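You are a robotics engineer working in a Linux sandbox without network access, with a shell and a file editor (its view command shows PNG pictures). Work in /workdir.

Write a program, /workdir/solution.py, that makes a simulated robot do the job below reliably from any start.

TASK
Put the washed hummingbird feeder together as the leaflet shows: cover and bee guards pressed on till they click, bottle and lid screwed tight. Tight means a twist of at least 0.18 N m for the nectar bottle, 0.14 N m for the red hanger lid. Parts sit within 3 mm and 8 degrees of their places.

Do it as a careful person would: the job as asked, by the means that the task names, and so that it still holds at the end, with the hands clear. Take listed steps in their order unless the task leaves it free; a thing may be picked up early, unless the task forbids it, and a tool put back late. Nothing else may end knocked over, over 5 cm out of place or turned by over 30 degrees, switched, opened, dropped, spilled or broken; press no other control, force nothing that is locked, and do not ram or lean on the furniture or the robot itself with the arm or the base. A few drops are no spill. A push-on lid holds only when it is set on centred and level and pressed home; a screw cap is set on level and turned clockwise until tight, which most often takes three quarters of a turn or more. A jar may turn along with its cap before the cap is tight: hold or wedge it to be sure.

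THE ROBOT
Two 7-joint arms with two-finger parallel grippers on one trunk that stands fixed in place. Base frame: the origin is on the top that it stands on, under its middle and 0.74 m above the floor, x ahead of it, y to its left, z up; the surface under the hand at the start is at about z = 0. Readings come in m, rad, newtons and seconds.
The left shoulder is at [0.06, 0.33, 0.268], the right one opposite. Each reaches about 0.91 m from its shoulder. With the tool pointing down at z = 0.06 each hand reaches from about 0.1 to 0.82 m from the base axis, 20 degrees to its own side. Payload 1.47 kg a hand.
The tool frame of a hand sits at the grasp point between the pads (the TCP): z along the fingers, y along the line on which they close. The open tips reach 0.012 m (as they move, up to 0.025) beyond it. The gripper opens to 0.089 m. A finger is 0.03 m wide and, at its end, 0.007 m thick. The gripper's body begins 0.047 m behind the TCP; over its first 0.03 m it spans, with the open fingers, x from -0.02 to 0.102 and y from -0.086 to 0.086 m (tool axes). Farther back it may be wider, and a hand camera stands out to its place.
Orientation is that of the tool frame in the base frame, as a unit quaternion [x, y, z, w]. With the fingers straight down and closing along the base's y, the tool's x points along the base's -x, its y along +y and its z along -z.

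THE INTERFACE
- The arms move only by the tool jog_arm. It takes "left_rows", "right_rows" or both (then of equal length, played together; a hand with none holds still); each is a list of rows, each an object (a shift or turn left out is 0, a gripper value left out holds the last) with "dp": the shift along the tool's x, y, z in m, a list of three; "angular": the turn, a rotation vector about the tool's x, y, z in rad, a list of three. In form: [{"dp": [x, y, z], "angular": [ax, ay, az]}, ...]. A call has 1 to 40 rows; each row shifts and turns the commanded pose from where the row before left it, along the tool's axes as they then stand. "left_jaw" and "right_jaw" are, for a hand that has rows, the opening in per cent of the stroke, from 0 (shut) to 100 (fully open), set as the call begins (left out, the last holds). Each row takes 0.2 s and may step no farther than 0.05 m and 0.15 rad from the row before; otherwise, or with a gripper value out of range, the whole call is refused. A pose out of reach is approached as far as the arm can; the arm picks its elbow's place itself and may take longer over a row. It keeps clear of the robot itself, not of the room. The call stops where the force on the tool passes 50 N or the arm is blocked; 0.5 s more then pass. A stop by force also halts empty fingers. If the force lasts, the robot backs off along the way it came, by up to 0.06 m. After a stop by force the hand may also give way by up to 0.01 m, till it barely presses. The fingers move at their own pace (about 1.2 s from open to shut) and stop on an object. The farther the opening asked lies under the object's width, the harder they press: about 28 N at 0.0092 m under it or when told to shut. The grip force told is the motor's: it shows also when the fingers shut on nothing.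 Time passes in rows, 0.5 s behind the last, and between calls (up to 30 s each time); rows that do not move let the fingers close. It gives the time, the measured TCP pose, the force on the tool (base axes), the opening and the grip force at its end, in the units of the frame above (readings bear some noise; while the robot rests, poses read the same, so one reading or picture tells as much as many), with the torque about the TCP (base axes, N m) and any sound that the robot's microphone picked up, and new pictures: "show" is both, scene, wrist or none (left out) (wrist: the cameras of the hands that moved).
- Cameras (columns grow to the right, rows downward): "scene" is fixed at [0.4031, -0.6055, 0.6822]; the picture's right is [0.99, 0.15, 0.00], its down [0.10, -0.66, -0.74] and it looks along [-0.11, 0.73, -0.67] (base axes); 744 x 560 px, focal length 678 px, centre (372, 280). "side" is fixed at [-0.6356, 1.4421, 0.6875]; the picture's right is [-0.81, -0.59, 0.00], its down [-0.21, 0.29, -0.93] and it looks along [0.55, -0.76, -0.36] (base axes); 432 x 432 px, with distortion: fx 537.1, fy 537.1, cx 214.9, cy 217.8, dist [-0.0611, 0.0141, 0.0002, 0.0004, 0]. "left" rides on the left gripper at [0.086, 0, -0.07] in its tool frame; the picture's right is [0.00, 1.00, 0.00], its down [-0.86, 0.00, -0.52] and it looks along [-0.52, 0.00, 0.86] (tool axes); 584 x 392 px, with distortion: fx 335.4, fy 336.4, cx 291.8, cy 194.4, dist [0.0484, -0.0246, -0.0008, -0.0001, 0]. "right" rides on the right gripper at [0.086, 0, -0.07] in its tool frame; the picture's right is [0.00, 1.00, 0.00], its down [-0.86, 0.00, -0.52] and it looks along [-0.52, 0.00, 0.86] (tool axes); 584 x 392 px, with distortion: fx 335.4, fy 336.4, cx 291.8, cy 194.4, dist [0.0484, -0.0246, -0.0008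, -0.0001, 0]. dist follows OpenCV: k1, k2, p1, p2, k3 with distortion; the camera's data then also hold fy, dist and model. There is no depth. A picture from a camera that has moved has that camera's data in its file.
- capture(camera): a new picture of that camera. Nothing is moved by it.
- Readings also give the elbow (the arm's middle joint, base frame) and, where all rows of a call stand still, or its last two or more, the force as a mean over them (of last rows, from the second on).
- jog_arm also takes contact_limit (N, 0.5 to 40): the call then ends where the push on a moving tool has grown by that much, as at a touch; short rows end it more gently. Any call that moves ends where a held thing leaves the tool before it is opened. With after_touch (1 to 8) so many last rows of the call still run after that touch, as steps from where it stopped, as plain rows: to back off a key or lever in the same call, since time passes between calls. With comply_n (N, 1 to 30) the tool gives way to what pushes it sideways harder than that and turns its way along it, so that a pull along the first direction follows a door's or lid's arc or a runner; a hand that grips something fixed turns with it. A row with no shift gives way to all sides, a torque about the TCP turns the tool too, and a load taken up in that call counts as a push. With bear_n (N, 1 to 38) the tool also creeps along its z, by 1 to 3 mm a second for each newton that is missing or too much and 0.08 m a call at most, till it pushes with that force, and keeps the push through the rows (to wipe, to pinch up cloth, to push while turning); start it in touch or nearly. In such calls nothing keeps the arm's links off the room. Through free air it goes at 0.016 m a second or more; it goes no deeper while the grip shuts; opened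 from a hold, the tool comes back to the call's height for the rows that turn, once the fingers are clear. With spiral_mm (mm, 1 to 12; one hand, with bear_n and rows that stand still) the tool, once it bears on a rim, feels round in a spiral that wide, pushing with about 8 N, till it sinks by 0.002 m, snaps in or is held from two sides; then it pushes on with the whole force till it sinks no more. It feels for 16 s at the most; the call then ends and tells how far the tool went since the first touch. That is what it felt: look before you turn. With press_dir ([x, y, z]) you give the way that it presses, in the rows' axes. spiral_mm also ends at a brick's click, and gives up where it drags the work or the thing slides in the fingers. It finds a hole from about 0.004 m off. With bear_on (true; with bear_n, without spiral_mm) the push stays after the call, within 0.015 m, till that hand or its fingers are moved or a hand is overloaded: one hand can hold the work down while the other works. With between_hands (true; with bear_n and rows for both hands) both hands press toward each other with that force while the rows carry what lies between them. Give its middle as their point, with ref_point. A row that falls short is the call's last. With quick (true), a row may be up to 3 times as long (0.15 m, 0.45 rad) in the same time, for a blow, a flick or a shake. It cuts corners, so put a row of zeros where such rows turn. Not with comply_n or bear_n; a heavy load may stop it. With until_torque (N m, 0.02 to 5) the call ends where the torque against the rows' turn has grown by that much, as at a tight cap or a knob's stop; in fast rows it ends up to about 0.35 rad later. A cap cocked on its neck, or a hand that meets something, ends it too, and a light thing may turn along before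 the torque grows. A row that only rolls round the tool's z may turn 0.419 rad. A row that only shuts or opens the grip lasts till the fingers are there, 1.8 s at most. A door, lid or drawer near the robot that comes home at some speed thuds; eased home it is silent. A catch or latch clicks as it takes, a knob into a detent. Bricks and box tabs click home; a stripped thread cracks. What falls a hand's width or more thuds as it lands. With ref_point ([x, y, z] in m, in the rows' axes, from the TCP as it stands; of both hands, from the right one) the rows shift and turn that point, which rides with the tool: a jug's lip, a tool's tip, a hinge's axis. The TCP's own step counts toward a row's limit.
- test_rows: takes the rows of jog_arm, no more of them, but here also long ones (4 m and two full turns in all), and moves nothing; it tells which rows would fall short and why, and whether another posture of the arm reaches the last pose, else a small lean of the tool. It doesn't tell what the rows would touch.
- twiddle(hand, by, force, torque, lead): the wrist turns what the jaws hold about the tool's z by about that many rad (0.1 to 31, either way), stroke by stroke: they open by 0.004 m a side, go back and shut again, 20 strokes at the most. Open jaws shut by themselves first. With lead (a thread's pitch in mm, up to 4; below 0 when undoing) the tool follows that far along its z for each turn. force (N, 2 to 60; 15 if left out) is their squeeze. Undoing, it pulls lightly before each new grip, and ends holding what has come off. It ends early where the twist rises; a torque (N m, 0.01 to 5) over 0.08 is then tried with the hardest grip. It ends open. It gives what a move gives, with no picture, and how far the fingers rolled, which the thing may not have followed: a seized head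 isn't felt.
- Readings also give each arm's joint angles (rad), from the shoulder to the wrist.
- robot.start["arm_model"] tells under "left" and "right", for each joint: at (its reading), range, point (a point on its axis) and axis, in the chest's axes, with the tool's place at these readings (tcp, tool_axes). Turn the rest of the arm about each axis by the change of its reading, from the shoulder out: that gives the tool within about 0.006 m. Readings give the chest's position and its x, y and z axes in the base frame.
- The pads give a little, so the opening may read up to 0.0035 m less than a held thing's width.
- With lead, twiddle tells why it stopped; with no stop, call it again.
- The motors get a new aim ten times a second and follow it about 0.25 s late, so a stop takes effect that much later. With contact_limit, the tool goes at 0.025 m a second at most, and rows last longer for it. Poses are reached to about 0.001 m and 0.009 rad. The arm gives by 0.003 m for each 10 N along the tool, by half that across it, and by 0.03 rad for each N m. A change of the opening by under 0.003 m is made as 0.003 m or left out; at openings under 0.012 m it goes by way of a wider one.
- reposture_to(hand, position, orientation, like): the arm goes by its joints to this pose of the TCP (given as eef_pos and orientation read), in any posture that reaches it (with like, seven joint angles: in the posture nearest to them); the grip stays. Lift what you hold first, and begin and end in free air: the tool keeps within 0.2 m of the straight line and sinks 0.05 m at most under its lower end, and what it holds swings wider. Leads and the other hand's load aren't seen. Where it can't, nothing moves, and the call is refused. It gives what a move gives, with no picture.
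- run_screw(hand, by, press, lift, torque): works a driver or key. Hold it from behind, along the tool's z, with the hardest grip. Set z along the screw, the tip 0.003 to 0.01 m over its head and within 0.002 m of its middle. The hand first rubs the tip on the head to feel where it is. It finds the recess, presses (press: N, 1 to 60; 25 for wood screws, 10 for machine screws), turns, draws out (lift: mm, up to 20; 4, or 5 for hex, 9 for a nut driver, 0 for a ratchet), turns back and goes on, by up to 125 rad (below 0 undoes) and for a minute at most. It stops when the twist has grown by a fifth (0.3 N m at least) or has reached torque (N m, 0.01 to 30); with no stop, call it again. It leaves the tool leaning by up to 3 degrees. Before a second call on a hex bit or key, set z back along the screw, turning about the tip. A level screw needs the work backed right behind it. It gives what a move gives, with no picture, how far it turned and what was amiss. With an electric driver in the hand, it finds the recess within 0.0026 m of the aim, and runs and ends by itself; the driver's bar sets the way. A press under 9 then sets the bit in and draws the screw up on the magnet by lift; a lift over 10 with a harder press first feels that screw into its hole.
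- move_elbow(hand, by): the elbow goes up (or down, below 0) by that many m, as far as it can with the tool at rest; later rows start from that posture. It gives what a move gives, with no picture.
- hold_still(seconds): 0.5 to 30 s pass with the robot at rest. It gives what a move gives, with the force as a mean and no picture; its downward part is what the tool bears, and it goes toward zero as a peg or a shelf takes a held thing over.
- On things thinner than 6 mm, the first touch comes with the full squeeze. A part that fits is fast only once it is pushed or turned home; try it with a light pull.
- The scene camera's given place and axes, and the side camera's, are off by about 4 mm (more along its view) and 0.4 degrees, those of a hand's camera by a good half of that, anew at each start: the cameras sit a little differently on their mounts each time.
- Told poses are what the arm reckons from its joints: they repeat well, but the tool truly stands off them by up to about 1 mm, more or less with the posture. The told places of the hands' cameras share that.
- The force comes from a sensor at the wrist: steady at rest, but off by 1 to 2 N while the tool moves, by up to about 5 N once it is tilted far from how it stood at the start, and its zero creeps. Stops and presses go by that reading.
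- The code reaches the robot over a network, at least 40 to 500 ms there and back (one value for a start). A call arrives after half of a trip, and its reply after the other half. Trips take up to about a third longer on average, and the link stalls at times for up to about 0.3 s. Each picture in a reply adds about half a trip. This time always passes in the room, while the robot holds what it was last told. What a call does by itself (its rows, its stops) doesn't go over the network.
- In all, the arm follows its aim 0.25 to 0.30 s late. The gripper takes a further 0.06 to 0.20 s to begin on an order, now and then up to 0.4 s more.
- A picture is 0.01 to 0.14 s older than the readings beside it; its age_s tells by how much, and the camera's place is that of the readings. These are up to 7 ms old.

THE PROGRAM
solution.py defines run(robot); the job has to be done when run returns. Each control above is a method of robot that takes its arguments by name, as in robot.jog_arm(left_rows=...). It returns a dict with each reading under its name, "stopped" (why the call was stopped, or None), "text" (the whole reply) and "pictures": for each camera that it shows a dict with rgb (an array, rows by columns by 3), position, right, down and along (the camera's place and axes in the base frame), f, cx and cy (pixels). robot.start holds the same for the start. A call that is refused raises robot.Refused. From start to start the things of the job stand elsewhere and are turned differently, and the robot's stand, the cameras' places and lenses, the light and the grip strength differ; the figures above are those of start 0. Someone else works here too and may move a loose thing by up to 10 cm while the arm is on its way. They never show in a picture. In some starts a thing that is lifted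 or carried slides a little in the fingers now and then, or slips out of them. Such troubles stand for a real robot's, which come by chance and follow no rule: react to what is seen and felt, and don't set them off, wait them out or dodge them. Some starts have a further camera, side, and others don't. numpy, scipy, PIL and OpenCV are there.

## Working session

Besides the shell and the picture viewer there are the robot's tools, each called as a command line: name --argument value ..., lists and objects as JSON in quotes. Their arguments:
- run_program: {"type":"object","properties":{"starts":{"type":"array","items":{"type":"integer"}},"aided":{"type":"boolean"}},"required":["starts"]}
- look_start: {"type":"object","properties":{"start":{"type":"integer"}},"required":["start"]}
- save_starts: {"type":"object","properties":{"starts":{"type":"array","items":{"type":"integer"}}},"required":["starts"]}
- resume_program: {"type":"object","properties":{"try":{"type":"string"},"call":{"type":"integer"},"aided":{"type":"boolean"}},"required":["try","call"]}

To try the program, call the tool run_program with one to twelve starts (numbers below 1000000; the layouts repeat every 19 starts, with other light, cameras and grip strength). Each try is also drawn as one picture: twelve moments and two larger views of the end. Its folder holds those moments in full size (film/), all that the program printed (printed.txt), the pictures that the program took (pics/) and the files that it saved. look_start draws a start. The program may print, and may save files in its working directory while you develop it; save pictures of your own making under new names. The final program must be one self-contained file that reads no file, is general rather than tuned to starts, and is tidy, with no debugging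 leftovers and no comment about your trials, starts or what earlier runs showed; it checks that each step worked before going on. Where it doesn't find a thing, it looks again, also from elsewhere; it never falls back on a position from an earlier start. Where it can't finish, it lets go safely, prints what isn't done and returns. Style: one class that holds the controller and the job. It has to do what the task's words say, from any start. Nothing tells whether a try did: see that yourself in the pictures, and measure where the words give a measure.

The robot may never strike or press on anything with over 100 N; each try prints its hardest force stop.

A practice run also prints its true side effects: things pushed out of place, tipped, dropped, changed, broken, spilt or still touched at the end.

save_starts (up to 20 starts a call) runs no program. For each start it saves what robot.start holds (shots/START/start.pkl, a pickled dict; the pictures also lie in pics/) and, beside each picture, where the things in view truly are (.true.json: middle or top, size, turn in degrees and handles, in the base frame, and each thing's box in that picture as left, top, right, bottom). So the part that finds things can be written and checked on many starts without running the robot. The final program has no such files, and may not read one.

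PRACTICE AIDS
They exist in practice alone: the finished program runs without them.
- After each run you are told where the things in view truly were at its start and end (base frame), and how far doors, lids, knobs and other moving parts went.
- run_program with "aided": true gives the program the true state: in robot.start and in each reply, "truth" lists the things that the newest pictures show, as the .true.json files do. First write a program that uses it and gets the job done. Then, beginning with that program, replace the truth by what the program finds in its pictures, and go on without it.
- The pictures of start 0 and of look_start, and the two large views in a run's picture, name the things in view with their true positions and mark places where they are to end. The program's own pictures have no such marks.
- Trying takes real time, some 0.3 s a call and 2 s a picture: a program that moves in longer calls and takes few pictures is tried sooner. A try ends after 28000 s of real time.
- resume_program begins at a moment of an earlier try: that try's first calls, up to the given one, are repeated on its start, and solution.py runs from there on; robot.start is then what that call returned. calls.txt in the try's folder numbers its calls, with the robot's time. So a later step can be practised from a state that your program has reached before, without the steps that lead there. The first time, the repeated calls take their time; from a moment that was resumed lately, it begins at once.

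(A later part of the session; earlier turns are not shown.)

```bash
cd /workdir && cat src/00_head* src/10_arm* src/15_room*
```

```text
"""Puts the hummingbird feeder together as its leaflet shows.

Lengths are in metres, angles in radians. A pose is a pair (position, rotation
matrix). The origin of a part is the middle of its underside; that of the
bottle is the middle of its neck's mouth, with z along its axis.
"""
import re
from collections import Counter
from contextlib import suppress
from functools import lru_cache, partial
from itertools import count, islice, permutations, product
from types import SimpleNamespace

import cv2
import numpy as np
from scipy.ndimage import map_coordinates, maximum_filter
from scipy.spatial import Delaunay
from scipy.spatial.distance import cdist
from scipy.spatial.transform import Rotation

HANDS = ("left", "right")
UP = np.array([0.0, 0.0, 1.0])
STROKE = 0.0889
DEGREE = np.pi / 180
STROKE_TURN = 4.4


def other_hand(hand):
    return HANDS[hand == "left"]


def turn(vector):
    """The rotation matrix of a rotation vector."""
    return Rotation.from_rotvec(np.array(vector, float)).as_matrix()


def turn_between(first, second):
    """The rotation vector, in base axes, that takes one rotation to another."""
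    return Rotation.from_matrix(second @ first.T).as_rotvec()


def heading(yaw, tilt=0.0):
    """A tool with its camera toward yaw, pointing down or tilted toward yaw."""
    return turn(yaw * UP) @ np.diag([1.0, -1.0, -1.0]) @ turn([0, tilt, 0])


def level(angle):
    """The level unit vector at this azimuth."""
    return np.array([np.cos(angle), np.sin(angle), 0.0])


def azimuth(vector):
    return np.arctan2(vector[1], vector[0])


def wrapped(angle, period=2 * np.pi):
    return (angle + period / 2) % period - period / 2


def apart(first, second):
    """The distance of two points as seen from above."""
    return float(np.hypot(first[0] - second[0], first[1] - second[1]))


def placed(pose, points):
    return np.asarray(points) @ pose[1].T + pose[0]


def chained(first, second):
    return placed(first, second[0]), first[1] @ second[1]


def inverse(pose):
    return -pose[1].T @ pose[0], pose[1].T


def raised(pose, by):
    return pose[0] + by * UP, pose[1]


def rings(*profile, about=(0, 0), points=48):
    """Points on level circles, each given as (radius, height) in millimetres."""
    angles = np.linspace(0, 2 * np.pi, points, endpoint=False)
    return 1e-3 * np.vstack([
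        np.c_[about[0] + radius * np.cos(angles), about[1] + radius * np.sin(angles),
              np.full(points, height)]
        for radius, height in profile])


def grid(xs, ys, zs):
    return np.array(list(product(xs, ys, zs)), float)


def on_sheet(spots):
    """Spots of the leaflet's sheet, in millimetres, as points of the leaflet."""
    return 1e-3 * np.array(spots) @ np.array([(1, 0, 0), SHEET]) - [0, LEAFLET[1], 0]


def middle(pose, kind):
    return placed(pose, [0, 0, 0.065 if kind == "bottle" else 0.005])


@lru_cache(maxsize=None)
def bulk_points(kind):
    """Points on the edges of the cylinders that enclose a part."""
    return np.vstack([rings((1e3 * radius, 1e3 * low), (1e3 * radius, 1e3 * high), points=24)
                      for radius, low, high in BULK[kind]])


def tipped(yaw, tilt):
    """The rotation of a part that has tipped over, so that its underside faces toward yaw."""
    return turn(yaw * UP) @ turn([0, -tilt, 0])


def resting(kind, spot, rotation):
    """The pose of a part that touches the table, turned so, with its middle over a spot."""
    position = spot - middle((0, rotation), kind)
    return np.r_[position[:2], -(bulk_points(kind) @ rotation[2]).min()], rotation


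def settled(kind, pose):
    """The pose in which a part comes to rest when it is let go like this on the table."""
    axis = pose[1][:, 2]
    tilt = np.arccos(np.clip(axis[2], -1, 1))
    rest = min(RESTS.get(kind, (0,)), key=lambda rest: abs(rest * DEGREE - tilt)) * DEGREE
    return resting(kind, middle(pose, kind), turn((rest - tilt) * np.cross(UP, level(azimuth(axis)))) @ pose[1])


def is_toppled(kind, pose):
    return kind in RIGHTING and pose[1][2, 2] < 0.9


def grip_for(kind, pose):
    return GRIPS["hub" if kind == "flower" and pose[1][2, 2] < -0.9 else kind]


def tip_depth(gap):
    """How far the finger tips reach beyond the TCP; the fingers swing on links."""
    return np.sqrt(0.055 ** 2 - (gap / 2 - 0.009) ** 2) - 0.0297


# The hand camera's nominal place in the tool frame.
MOUNT = (np.array([0.086, 0.0, -0.0704]), turn([0, -0.5434, 0]) @ turn(np.pi / 2 * UP))

# The edges of an open finger as its camera sees them, from the middle of the
# pad's lower edge: first end, second end, number of samples.
FINGER_EDGES = (
    ((0.015, 0.0025, -0.00115), (0.015, 0.0065, -0.00115), 6),
    ((0.015, 0.00797, -0.002), (0.015, 0.00797, -0.015), 10),
    ((0.012, 0.00095, 0.0), (-0.009, 0.00095, 0.0), 12),
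    ((-0.015, 0.0006, -0.006), (-0.015, 0.0006, -0.028), 10))

# What each kind of part looks like: the mix of red, green and blue in which it outshines
# its ground, and what makes up its outline: convex solids, holes right through it, and rims
# with the side on which the part lies. Bores (radius, height, side) tell which way up it is.
RED, GREEN, YELLOW = (1, -1, 0), (-1, 1, 0), (0.3, 0.7, -1)
WHITE, BLACK, CLEAR, BLUISH = (0, 0.3, 0.7), (-1, 0, 0), (-0.7, 0, 1.1), (-1, 0, 1.1)
LOOKS = {
    "basin": dict(colour=CLEAR, contrast=4, solids=[rings((62, 0), (62, 3.5)), rings((56, 3.5), (56, 30))],
                  rims=[(rings((56, 30)), 1), (rings((53, 30)), -1)]),
    "rim": dict(colour=CLEAR, contrast=4, rims=[(rings((56, 30)), 1), (rings((53, 30)), -1)]),
    "perch": dict(colour=GREEN, solids=[rings((60.5, 0), (60.5, 13.7))],
                  holes=[rings((57, 0)), rings((57, 13.7))],
                  rims=[(rings((85.2, 2.5)), 1), (rings((79.6, 2.5)), -1)]),
    "rail": dict(colour=GREEN, rims=[(rings((85.2, 6)), 1), (rings((79.6, 6)), -1)]),
    "cover": dict(colour=RED, solids=[rings((60.3, 0), (60.3, 11.7), (59, 13))]),
    "flower": dict(colour=WHITE, solids=[
        rings((9.3, 8.7), (9.3, 11), about=7.9 * level(k * 72 * DEGREE), points=24) for k in range(5)],
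        bores=[(4.8, 11, 1), (4.3, 0, -1)]),
    "guard": dict(colour=YELLOW, solids=[rings((7.6, 0), (7.5, 9.5), (6.6, 11.5), (4, 14.3), points=24)],
                  bores=[(1.4, 14.3, 1), (4.3, 0.5, -1)]),
    "seal": dict(colour=BLACK, contrast=4.5, solids=[rings((15.5, 0), (15.5, 6))],
                 holes=[rings((10, 0)), rings((10, 6))]),
    "bottle": dict(colour=BLUISH, contrast=3, solids=[
        rings((15.5, 0), (15.5, 19)), rings((15.5, 19), (28, 35), (28, 102)), rings((25, 102), (25, 112))]),
    "lid": dict(colour=RED, solids=[rings((29.1, 0), (29.1, 12), (28, 15), (8, 20))]),
}

# The perch's band and rail, cut into convex pieces.
PERCH_PIECES = [rings(*product(radii, heights), points=24).reshape(4, 24, 3)[:, [k - 1, k]].reshape(-1, 3)
                for radii, heights in (((57, 61), (0, 14)), ((79.5, 86), (-1, 5))) for k in range(24)]

# How each kind stands out on a map of the table: the radii between which it shows its
# colour and between which the table does, its height there, and the least excess.
# Larger kinds come first.
BLOBS = dict(
    cover=((0.022, 0.055), (0.068, 0.082), 0.013, 0.6), lid=((0, 0.025), (0.038, 0.052), 0.015, 0.7),
    perch=((0.056, 0.062), (0.03, 0.05), 0.008, 0.22), basin=((0, 0.055), (0.068, 0.085), 0.015, 0.14),
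    bottle=((0, 0.026), (0.06, 0.075), 0.028, 0.25), flower=((0.005, 0.014), (0.022, 0.032), 0.01, 0.45),
    guard=((0, 0.006), (0.014, 0.022), 0.008, 0.35), seal=((0.01, 0.015), (0.02, 0.027), 0.004, 0.6))

# How many there are of each kind, and the cylinders that enclose one: radius,
# lower end, upper end.
COUNT = dict(basin=1, perch=1, cover=1, flower=4, guard=4, seal=1, bottle=1, lid=1)
BULK = dict(basin=[(0.062, 0, 0.004), (0.056, 0, 0.030)], perch=[(0.086, 0, 0.005), (0.061, 0, 0.014)],
            cover=[(0.0605, 0, 0.013), (0.045, 0, 0.031)], flower=[(0.017, 0.0085, 0.011), (0.008, 0, 0.011)],
            guard=[(0.0076, 0, 0.0105), (0.005, 0, 0.0145)], seal=[(0.0155, 0, 0.006)],
            bottle=[(0.028, 0.022, 0.112), (0.0155, 0, 0.022)], lid=[(0.0295, 0, 0.015), (0.012, 0, 0.028), (0.001, 0, 0.037)])

# The tilts at which parts can rest on the table, the usual one first, and the turn
# that brings a toppled one to the next better of them; both in degrees.
RESTS = dict(flower=(0, 180), guard=(0, 180, 90, 140), bottle=(90,), lid=(0, 143, 90))
RIGHTING = dict(flower=95, guard=75, lid=90)

# How each kind is gripped: the height of the finger tips over its underside, the
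# opening on the way to it, the opening asked for, the opening that then results,
# and how far over the grip the hand stays on its way there and back. A flower that
# lies on its face is gripped by its hub.
GRIPS = {kind: SimpleNamespace(tips=tips, open=wide, shut=shut, width=width, over=over)
         for kind, (tips, wide, shut, width, over) in dict(
             basin=(0.015, 0.022, 0, 0.0053, 0.09), perch=(0.007, 0.02, 0, 0.0053, 0.1),
             cover=(0.015, 0.052, 0, 0.04, 0.07), flower=(0.002, 0.046, 0.026, 0.0304, 0.06),
             hub=(0.0037, 0.046, 0, 0.016, 0.06),
             guard=(0.0015, 0.03, 0, 0.015, 0.06), seal=(0.0015, 0.045, 0, 0.0155, 0.06),
             bottle=(0, 0.08, 0, 0.056, 0.08), lid=(0.002, 0.08, 0, 0.0586, 0.07)).items()}

# How each kind is fitted. Its heights on the feeder: from where the feeder is looked
# at, where it may first touch, where the hand stops with it (give or take the play),
# and where it is when home. Then the opening that lets it go.
SEATS = {kind: SimpleNamespace(over=over, entry=entry, stop=stop, play=play, home=home, open=wide)
         for kind, (over, entry, stop, play, home, wide) in dict(
             perch=(0.065, 0.03, 0.0205, 0.0045, 0.0035, 0.014), cover=(0.09, 0.03, 0.023, 0.003, 0.022, 0.052),
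             flower=(0.088, 0.053, 0.034, 0.003, 0.034, 0.039), guard=(0.088, 0.053, 0.0466, 0.002, 0.0454, 0.024),
             seal=(0.086, 0.0505, 0.048, 0.003, 0.035, 0.036), bottle=(0.072, 0.0515, 0.0473, 0.002, 0.04, 0.08),
             lid=(0.187, 0.152, 0.1474, 0.002, 0.141, 0.08)).items()}

# The pushes, in rising order, under which a part is to click home.
PRESSES = dict(cover=(30, 38), guard=(18, 24, 30))

# How a part is screwed. The TCP's heights: for the strokes, where the palm meets the
# part once that is home, and for the tightening. Then the push that holds the feeder
# to the table meanwhile, and the twists that are reached.
SCREWS = dict(bottle=SimpleNamespace(stroke=0.14, palm=0.1055, firm=0.1055, push=30, twists=(0.3, 0.35)),
              lid=SimpleNamespace(stroke=0.1708, palm=0.1315, firm=0.165, push=16, twists=(0.2, 0.26)))

# Balls (x, y, z, radius) that enclose a finger, from the middle of its pad's lower
# edge, the rest of the hand, from the TCP, and the pole between the arms.
FINGER = np.vstack([
    np.c_[grid((-0.0115, -0.004, 0.004, 0.0115), (0.0035,), (-0.003, -0.009, -0.015)), [0.0045] * 12],
    np.c_[grid((-0.008, 0.008), (0.007,), (-0.026, -0.038)), [0.01] * 4],
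    [(0, 0.016, -0.055, 0.018), (0, 0.02, -0.072, 0.022)]])
HAND = np.vstack([
    np.c_[grid((0,), (-0.02, 0.02), (-0.073,)), [0.028] * 2],
    np.c_[grid((0,), (-0.022, 0.022), (-0.1, -0.13)), [0.042] * 4],
    [(0, 0, -0.165, 0.05), (0, 0, -0.205, 0.052), (-0.053, 0, -0.11, 0.032),
     (0.088, 0, -0.076, 0.026), (0.064, 0, -0.098, 0.018)]])
POLE = np.vstack([
    [(0, 0, 0.02, 0.055), (0, 0, 0.07, 0.055), (0.04, 0, 0.09, 0.035), (-0.06, 0, 0.1, 0.045)],
    np.linspace((0, 0, 0.12, 0.03), (-0.16, 0, 0.8, 0.03), 18)])

# The middles of the tops of the cover's four ports.
PORTS = rings((41, 31), points=4)

# The leaflet: half its width and depth, its height, and the way its sheet rises
# from its foot; then red and blank spots on the sheet (across, up; millimetres).
LEAFLET = np.array([0.21, 0.0965, 0.265])
SHEET = np.array([0, np.cos(62 * DEGREE), np.sin(62 * DEGREE)])
RED_SPOTS = ((50, 233), (150, 218), (-150, 130), (-75, 115), (-25, 113), (50, 120), (150, 120),
             (150, 157), (-101, 84), (-101, 35), (101, 48))
BLANK_SPOTS = ((-175, 30), (-175, 75), (-35, 30), (-35, 75), (30, 30), (175, 30), (175, 75),
               (10, 150), (100, 150), (175, 285))

# The part of the table that the hands can reach, as a map.
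MAP_CORNER, MAP_SIZE = np.array([-0.15, -1.0]), np.array([1.2, 2.0])


class Setback(Exception):
    """A step did not work; it may be tried again."""


class FeederJob:
    """The controller of both arms and the assembly that they do."""

    TRIES = 8

    def __init__(self, robot):
        self.robot = robot
        self.readings = dict(robot.start)
        self.chains = {hand: self.read_chain(hand) for hand in HANDS}
        self.stand = np.vstack([POLE] + [self.column_balls(hand) for hand in HANDS])
        self.mounts = {hand: MOUNT for hand in HANDS}
        self.held = {hand: None for hand in HANDS}
        self.calibrations = {hand: [] for hand in HANDS}
        self.aims = {}
        self.parts = []
        self.tabletop = [pose[0] for hand in HANDS for pose in (self.tool(hand), [self.shoulder(hand)])]
        self.numbers = count()
        self.missed = {}
        self.leaflet = self.wall = None
        self.clicked = False

    # ---------------------------------------------------------------- readings

    def call(self, control, **arguments):
        """Run one control of the robot, keep what it reads and hears, and watch what the hands hold."""
        reply = getattr(self.robot, control)(**arguments)
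        self.readings.update(reply)
        for sounds in re.findall(r"^heard:.*", reply["text"], re.MULTILINE):
            for sound in re.findall("snap|click|pop", sounds):
                self.clicked = sound != "pop"
        for hand, part in self.held.items():
            if part and self.gap(hand) < part.grip.width - min(0.0035, 0.6 * part.grip.width):
                self.forget(part)
                raise Setback(f"the {part.kind} slipped out of the {hand} hand")
        return reply

    def tool(self, hand):
        return (np.array(self.readings[hand + "_eef_pos"], float),
                Rotation.from_quat(self.readings[hand + "_orientation"]).as_matrix())

    def joints(self, hand):
        return np.array(self.readings[hand + "_joint angles"], float)

    def gap(self, hand):
        return float(np.clip(self.readings[hand + "_finger_gap"], 0, STROKE))

    def load(self, hand):
        """The weight that a resting tool bears, but for the sensor's zero."""
        return -self.readings[hand + "_contact_force"][2]

    # -------------------------------------------------------------- kinematics

    def read_chain(self, hand):
        model = self.readings["arm_model"][hand]
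        chest = np.array(self.readings["chest position"]), np.array(self.readings["chest axes"]).T
        axes = np.array(model["axis"]) @ chest[1].T
        axes /= np.linalg.norm(axes, axis=1, keepdims=True)
        rotation = Rotation.from_matrix(chest[1] @ np.array(model["tool_axes"]).T).as_matrix()
        return SimpleNamespace(
            angles=np.array(model["at"]), limits=np.array(model["range"]), axes=axes,
            points=placed(chest, model["point"]), crosses=[np.cross(np.eye(3), axis) for axis in axes],
            tool=(placed(chest, model["tcp"]), rotation))

    def shoulder(self, hand):
        return self.chains[hand].points[0]

    def forward(self, hand, joints):
        """The tool's pose, and a point and the axis of each joint, at these angles."""
        chain = self.chains[hand]
        shift, rotation, points, axes = np.zeros(3), np.eye(3), [], []
        for point, axis, cross, angle in zip(chain.points, chain.axes, chain.crosses, joints - chain.angles):
            points.append(rotation @ point + shift)
            axes.append(rotation @ axis)
            rotation = rotation @ (np.eye(3) + np.sin(angle) * cross + (1 - np.cos(angle)) * cross @ cross)
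            shift = points[-1] - rotation @ point
        return chained((shift, rotation), chain.tool), np.array(points), np.array(axes)

    def solve(self, hand, pose, swivel=0.0, near=None):
        """Joint angles for a pose, elbow up and well inside their ranges, or None."""
        chain = self.chains[hand]
        if near is None:
            out = azimuth(pose[0] - 0.2 * pose[1][:, 2] - self.shoulder(hand))
            joints = np.array([out * np.sign(chain.axes[0, 2]) - 0.8 * swivel, 0, swivel, 1.8, 0, 1.2, 0])
            (_, rotation), _, axes = self.forward(hand, joints)
            joints[6] = azimuth(rotation.T @ pose[1][:, 0]) * np.sign(axes[6] @ rotation[:, 2])
        else:
            joints = np.array(near)
        free = [0, 1, 3, 4, 5, 6]
        for _ in range(40):
            (position, rotation), points, axes = self.forward(hand, joints)
            error = np.r_[pose[0] - position, 0.3 * turn_between(rotation, pose[1])]
            if np.linalg.norm(error) < 3e-4:
                joints[6] = wrapped(joints[6])
                room = np.minimum(joints - chain.limits[:, 0], chain.limits[:, 1] - joints)
                return joints if room.min() > 0.12 and joints[3] > 0.5 else None
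            slopes = np.r_[np.cross(axes, position - points).T, 0.3 * axes.T][:, free]
            step = np.linalg.solve(slopes.T @ slopes + 1e-4 * np.eye(6), slopes.T @ error)
            joints[free] += step / max(1, np.abs(step).max() / 0.4)
        return None

    # --------------------------------------------------------------- clearance

    @staticmethod
    def hand_balls(tool, gap):
        finger = FINGER + [0, gap / 2, tip_depth(gap), 0]
        balls = np.r_[finger, finger * [1, -1, 1, 1], HAND]
        return np.c_[placed(tool, balls[:, :3]), balls[:, 3]]

    @staticmethod
    def part_balls(kind, pose):
        points = bulk_points(kind)
        return np.c_[placed(pose, points), np.zeros(len(points))]

    def column_balls(self, hand):
        return np.linspace([*self.shoulder(hand)[:2], 0.005, 0.064], [*self.shoulder(hand), 0.054], 10)

    def arm_balls(self, hand, joints):
        """The tool's pose at these angles, and balls round the links that move."""
        tool, points, axes = self.forward(hand, joints)
        shoulder, upper, elbow, wrist = points[1:5]
        bulges = 0.062 * np.sign(axes[0, 2]) * axes
        fore = wrist + axes[4] * (axes[4] @ (elbow - wrist))
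        middle, lower = (shoulder + upper) / 2, (fore + wrist) / 2
        centres = [shoulder + bulges[1], (shoulder + middle) / 2 + bulges[1], middle, upper,
                   elbow - bulges[3], fore - bulges[3] / 2, (fore + lower) / 2, lower,
                   (lower + wrist) / 2 - bulges[5], wrist - bulges[5], wrist, points[6] - 0.1 * tool[1][:, 2]]
        return tool, np.c_[centres, np.full(len(centres), 0.062)]

    def robot_balls(self, hand, joints=None):
        """Balls round an arm, its hand and what that holds."""
        tool, arm = self.arm_balls(hand, self.joints(hand) if joints is None else joints)
        part = self.held[hand]
        load = [self.part_balls(part.kind, chained(tool, part.in_hand))] if part else []
        return np.vstack([arm, self.hand_balls(tool, self.gap(hand)), *load])

    @staticmethod
    def between(first, second):
        """The least distance between two sets of balls."""
        return float((cdist(first[:, :3], second[:, :3]) - first[:, 3:] - second[:, 3]).min())

    def from_leaflet(self, points):
        """How far points are from the leaflet and from the wall that it stands against."""
        if self.leaflet is None:
            return np.full(len(points), np.inf)
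        local = placed(inverse(self.leaflet), points)
        front = (local + [0, LEAFLET[1], 0]) @ np.cross([1, 0, 0], SHEET)
        side = np.abs(local[:, 0]) - LEAFLET[0]
        profile = np.maximum(front, local[:, 2] - LEAFLET[2])
        sheet = np.hypot(np.maximum(side, 0), np.maximum(profile, 0)) + np.minimum(np.maximum(side, profile), 0)
        return np.minimum(sheet - 0.008, self.wall[1] - points @ self.wall[0])

    def note_leaflet(self, pose):
        """Enter the leaflet, and the wall: that is behind it, and behind the arms as they stand."""
        toward = level(azimuth(pose[1][:, 1]) - wrapped(azimuth(pose[1][:, 1]), np.pi / 2))
        rear = placed(pose, grid((-1, 1), (1,), (0,)) * LEAFLET) @ toward
        arms = np.vstack([self.robot_balls(hand) for hand in HANDS])
        self.leaflet, self.wall = pose, (toward, max(*rear, *(arms[:, :3] @ toward + arms[:, 3])))

    def from_parts(self, points, skip=()):
        """How far points are from the parts that no hand holds."""
        distances = np.full(len(points), np.inf)
        for part in self.parts:
            if part not in skip and part not in self.held.values():
                local = (points - part.pose[0]) @ part.pose[1]
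                reach = np.hypot(local[:, 0], local[:, 1])
                for radius, low, high in BULK[part.kind]:
                    beside, beyond = reach - radius, np.maximum(low - local[:, 2], local[:, 2] - high)
                    outside = np.hypot(np.maximum(beside, 0), np.maximum(beyond, 0))
                    distances = np.minimum(distances, outside + np.minimum(np.maximum(beside, beyond), 0))
        return distances

    def room(self, balls, skip=()):
        """How much room balls have from the parts, the leaflet, the wall, the robot's stand
        and, but for the small ones of the finger tips, the table."""
        table = np.where(balls[:, 3] > 0.015, balls[:, 2], np.inf)
        things = np.min([self.from_parts(balls[:, :3], skip), self.from_leaflet(balls[:, :3]), table], axis=0)
        return min((things - balls[:, 3]).min(), self.between(balls, self.stand))

    def arm_room(self, arm):
        """How much room the links have; those at the shoulder sit on the stand."""
        return min(self.room(arm[3:]), (self.from_leaflet(arm[:3, :3]) - arm[:3, 3]).min())

    def passage(self, hand, joints):
        """How much room an arm has in this posture, from the table and from itself too."""
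        balls = self.robot_balls(hand, joints)
        return min(self.arm_room(balls), (balls[:, 2] - balls[:, 3]).min(), self.between(balls[:3], balls[12:]))
```

```bash
cd /workdir && cat src/20_move*
```

```text
    # ------------------------------------------------------------------ motion

    def aim(self, hand):
        """The pose from which a tool's next rows count: the one last asked for, while that is known."""
        return self.aims.get(hand) or self.tool(hand)

    def is_near(self, hand, pose, distance, angle):
        position, rotation = self.tool(hand)
        return np.linalg.norm(pose[0] - position) < distance and np.linalg.norm(turn_between(pose[1], rotation)) < angle

    def jog(self, hand, pose=None, gap=None, step=0.03, swing=0.12, still=0, **options):
        """Move a tool straight to a pose, step by step; tell why it stopped, or None."""
        position, rotation = start = self.aim(hand)
        rows = []
        if pose is not None:
            shift, twist = pose[0] - position, rotation.T @ turn_between(rotation, pose[1])
            number = int(max(np.linalg.norm(shift) / step, np.linalg.norm(twist) / swing)) + 1
            rows = [dict(dp=((rotation @ turn(twist * k / number)).T @ shift / number).tolist(),
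                         angular=(twist / number).tolist()) for k in range(number)]
        rows += [dict(dp=[0, 0, 0])] * max(still, not rows)
        if gap is not None:
            options[hand + "_jaw"] = float(np.clip(100 * gap / STROKE, 0, 100))
        known = self.aims.pop(hand, None)
        for first in range(0, len(rows), 40):
            reply = self.call("jog_arm", **{hand + "_rows": rows[first:first + 40]}, **options)
            if reply["stopped"]:
                return reply["stopped"]
        if known and "bear_n" not in options and np.linalg.norm((pose or start)[0] - self.tool(hand)[0]) < 0.005:
            self.aims[hand] = pose or start
        return None

    def look(self, hand, pose=None, **options):
        """Move to a pose, if one is given, come to rest and take a picture."""
        self.jog(hand, pose, still=3, show="wrist", **options)
        return self.view(self.readings["pictures"][hand], hand)

    def swing(self, hand, joints):
        """Go by the joints to these angles."""
        position, rotation = self.forward(hand, joints)[0]
        self.aims.pop(hand, None)
        try:
            reply = self.call("reposture_to", hand=hand, position=position.tolist(), like=joints.tolist(),
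                              orientation=Rotation.from_matrix(rotation).as_quat().tolist())
        except self.robot.Refused:
            if np.abs(joints - self.joints(hand)).max() < 0.2:
                raise
            self.swing(hand, (self.joints(hand) + joints) / 2)
            return self.swing(hand, joints)
        if reply["stopped"]:
            raise Setback(f"the {hand} arm was stopped on its way")
        self.aims[hand] = position, rotation

    def align(self, hand, pose):
        """Close in on a pose from above till the tool stands right over it."""
        for above in (0.004, 0.002, 0):
            self.jog(hand, raised(pose, above), step=0.015, still=2)
            if apart(self.tool(hand)[0], pose[0]) < 0.0007:
                break
            self.aims.pop(hand, None)

    def lift(self, hand, by, **options):
        return self.jog(hand, raised(self.aim(hand), by), **options)

    def lower(self, hand, by, touch):
        """Go straight down, gently, till the tool touches with this force."""
        return self.lift(hand, -by, step=0.002, contact_limit=touch)

    # ------------------------------------------------------------------ travel

    def postures(self, hand, poses):
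        """Joint angles, one set for each pose, in which the arm is clear of the room; or None."""
        if any(np.linalg.norm(placed(pose, [0, 0, -0.247]) - self.shoulder(hand)) > 0.71 for pose in poses):
            return None
        now = self.joints(hand)
        stay = [(0, now)] * bool(np.linalg.norm(poses[0][0] - self.tool(hand)[0]) < 0.12 and abs(now[2]) < 1.6)
        for swivel, near in stay + [(swivel, None) for swivel in (0, 0.5, -0.5, 1.0, -1.0, 1.5, -1.5)]:
            found = []
            for pose in poses:
                joints = self.solve(hand, pose, swivel, found[-1] if found else near)
                if joints is None or abs(joints[5]) < 0.3 or (found and np.abs(joints - found[-1]).max() > 1.2):
                    break
                tool, arm = self.arm_balls(hand, joints)
                if min(self.arm_room(arm), self.between(arm[:3], self.hand_balls(tool, STROKE))) < 0.012:
                    break
                found.append(joints)
            else:
                return found
        return None

    def sweep(self, hand, first, second):
        """Postures close together along the way by the joints from one posture to another."""
        length = np.abs(second - first) @ [0.7, 0.7, 0.5, 0.6, 0.25, 0.3, 0.12]
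        return np.linspace(first, second, int(length / 0.025) + 2)

    def detours(self, hand, joints):
        """Postures above this one or drawn back from it."""
        position, rotation = self.forward(hand, joints)[0]
        out = azimuth(position - self.shoulder(hand))
        found = [self.solve(hand, (position + by * UP, rotation), near=joints) for by in (0.05, 0.12, 0.25)]
        for reach, height in ((0.45, 0.2), (0.3, 0.2), (0.45, 0.38), (0.36, 0.5)):
            back = self.solve(hand, (self.shoulder(hand) * [1, 1, 0] + reach * level(out) + height * UP, heading(out)))
            found.append(None if back is None else np.r_[back[:6], joints[6]])
        return [joints for joints in found if joints is not None]

    def route(self, hand, goal, avoid=None):
        """Postures through which an arm reaches a goal without touching anything, or None."""
        def room(joints):
            spare = self.passage(hand, joints)
            return spare if avoid is None else min(spare, self.between(self.robot_balls(hand, joints), avoid))

        @lru_cache(maxsize=None)
        def passable(first, second):
            way = self.sweep(hand, stops[first], stops[second])
            ends = [room(way[0]) if first == 0 else np.inf, room(way[-1]) if second == 1 else np.inf]
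            steps = np.arange(len(way))
            needed = np.minimum(np.minimum(ends[0] - 0.002 + 0.002 * steps, ends[1] - 0.002 + 0.002 * steps[::-1]), 0.02)
            return all(room(way[index]) >= needed[index] for index in np.argsort(np.abs(steps - len(way) / 2) % 4))

        stops = [self.joints(hand), goal]
        if passable(0, 1):
            return [goal]
        stops += self.detours(hand, stops[0]) + self.detours(hand, goal)
        ways = [(0, *between, 1) for length in (1, 2) for between in permutations(range(2, len(stops)), length)]
        ways.sort(key=lambda way: np.linalg.norm(np.diff([stops[index] for index in way], axis=0), axis=1).sum() + 0.2 * len(way))
        for way in ways:
            if all(passable(*leg) for leg in zip(way, way[1:])):
                return [stops[index] for index in way[1:]]
        return None

    def follow(self, hand, route):
        """Go through postures in hops short enough for the arm to keep to the checked way."""
        for goal in route:
            start = self.joints(hand)
            hops = int(np.abs(goal - start)[:6].max() / 1.0) + 1
            for joints in np.linspace(start, goal, hops + 1)[1:]:
                self.swing(hand, joints)

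    def parking(self, hand, balls):
        """The route, empty if none is needed, that takes an arm well clear of these balls; or None."""
        def clear(joints):
            own = self.robot_balls(hand, joints)
            return min(self.between(own[3:], balls), 1.7 * self.between(own[:3], balls))

        now, outward, options = self.joints(hand), np.sign(self.shoulder(hand)[1]), []
        if clear(now) > 0.05:
            return []
        for angle, (reach, height) in product(range(-30, 121, 30), ((0.33, 0.3), (0.33, 0.5), (0.55, 0.45))):
            out = outward * angle * DEGREE
            spot = self.shoulder(hand) * [1, 1, 0] + reach * level(out) + height * UP
            for joints in self.postures(hand, [(spot, heading(out))]) or ():
                joints = np.r_[joints[:6], now[6] / 2]
                if self.passage(hand, joints) > 0.025 and clear(joints) > 0.02:
                    options.append((100 * max(0.09 - clear(joints), 0) + abs(angle - 55) / 50 + height, joints))
        other = self.robot_balls(other_hand(hand))
        routes = (self.route(hand, joints, other) for _, joints in sorted(options, key=lambda option: option[0])[:5])
        return next(filter(None, routes), None)

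    def plans(self, options, gap, skip=(), margin=0.001):
        """Those of these (cost, hand, tool poses) that are free and in reach, the cheapest first."""
        ranked = []
        for cost, hand, poses in options:
            hands = [self.hand_balls(pose, gap) for pose in poses]
            room = min(min(self.room(balls, skip), self.between(balls[-len(HAND):], self.stand) - 0.015)
                       for balls in hands)
            twist = np.linalg.norm(turn_between(self.tool(hand)[1], poses[0][1]))
            if room > margin:
                ranked.append((cost + 0.1 * twist + 60 * max(0.012 - room, 0), hand, poses))
        for _, hand, poses in sorted(ranked, key=lambda option: option[0]):
            postures = self.postures(hand, poses)
            if postures:
                yield SimpleNamespace(hand=hand, poses=poses, postures=postures)

    def choose(self, plans):
        """The first of these plans for which both arms find their ways, or None."""
        for plan in islice(plans, 20):
            hand, now = plan.hand, self.joints(plan.hand)
            plan.route = [] if np.abs(plan.postures[0] - now).max() < 0.15 else self.route(hand, plan.postures[0])
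            if plan.route is not None:
                stops = [now, *plan.route, *plan.postures]
                way = [joints for leg in zip(stops, stops[1:]) for joints in self.sweep(hand, *leg)[::-2]]
                plan.parking = self.parking(other_hand(hand), np.vstack([self.robot_balls(hand, joints) for joints in way]))
                if plan.parking is not None:
                    return plan
        return None

    def travel(self, plan):
        """Bring an arm to the first posture of a plan, once the other one is out of its way."""
        self.follow(other_hand(plan.hand), plan.parking)
        self.follow(plan.hand, plan.route)
```

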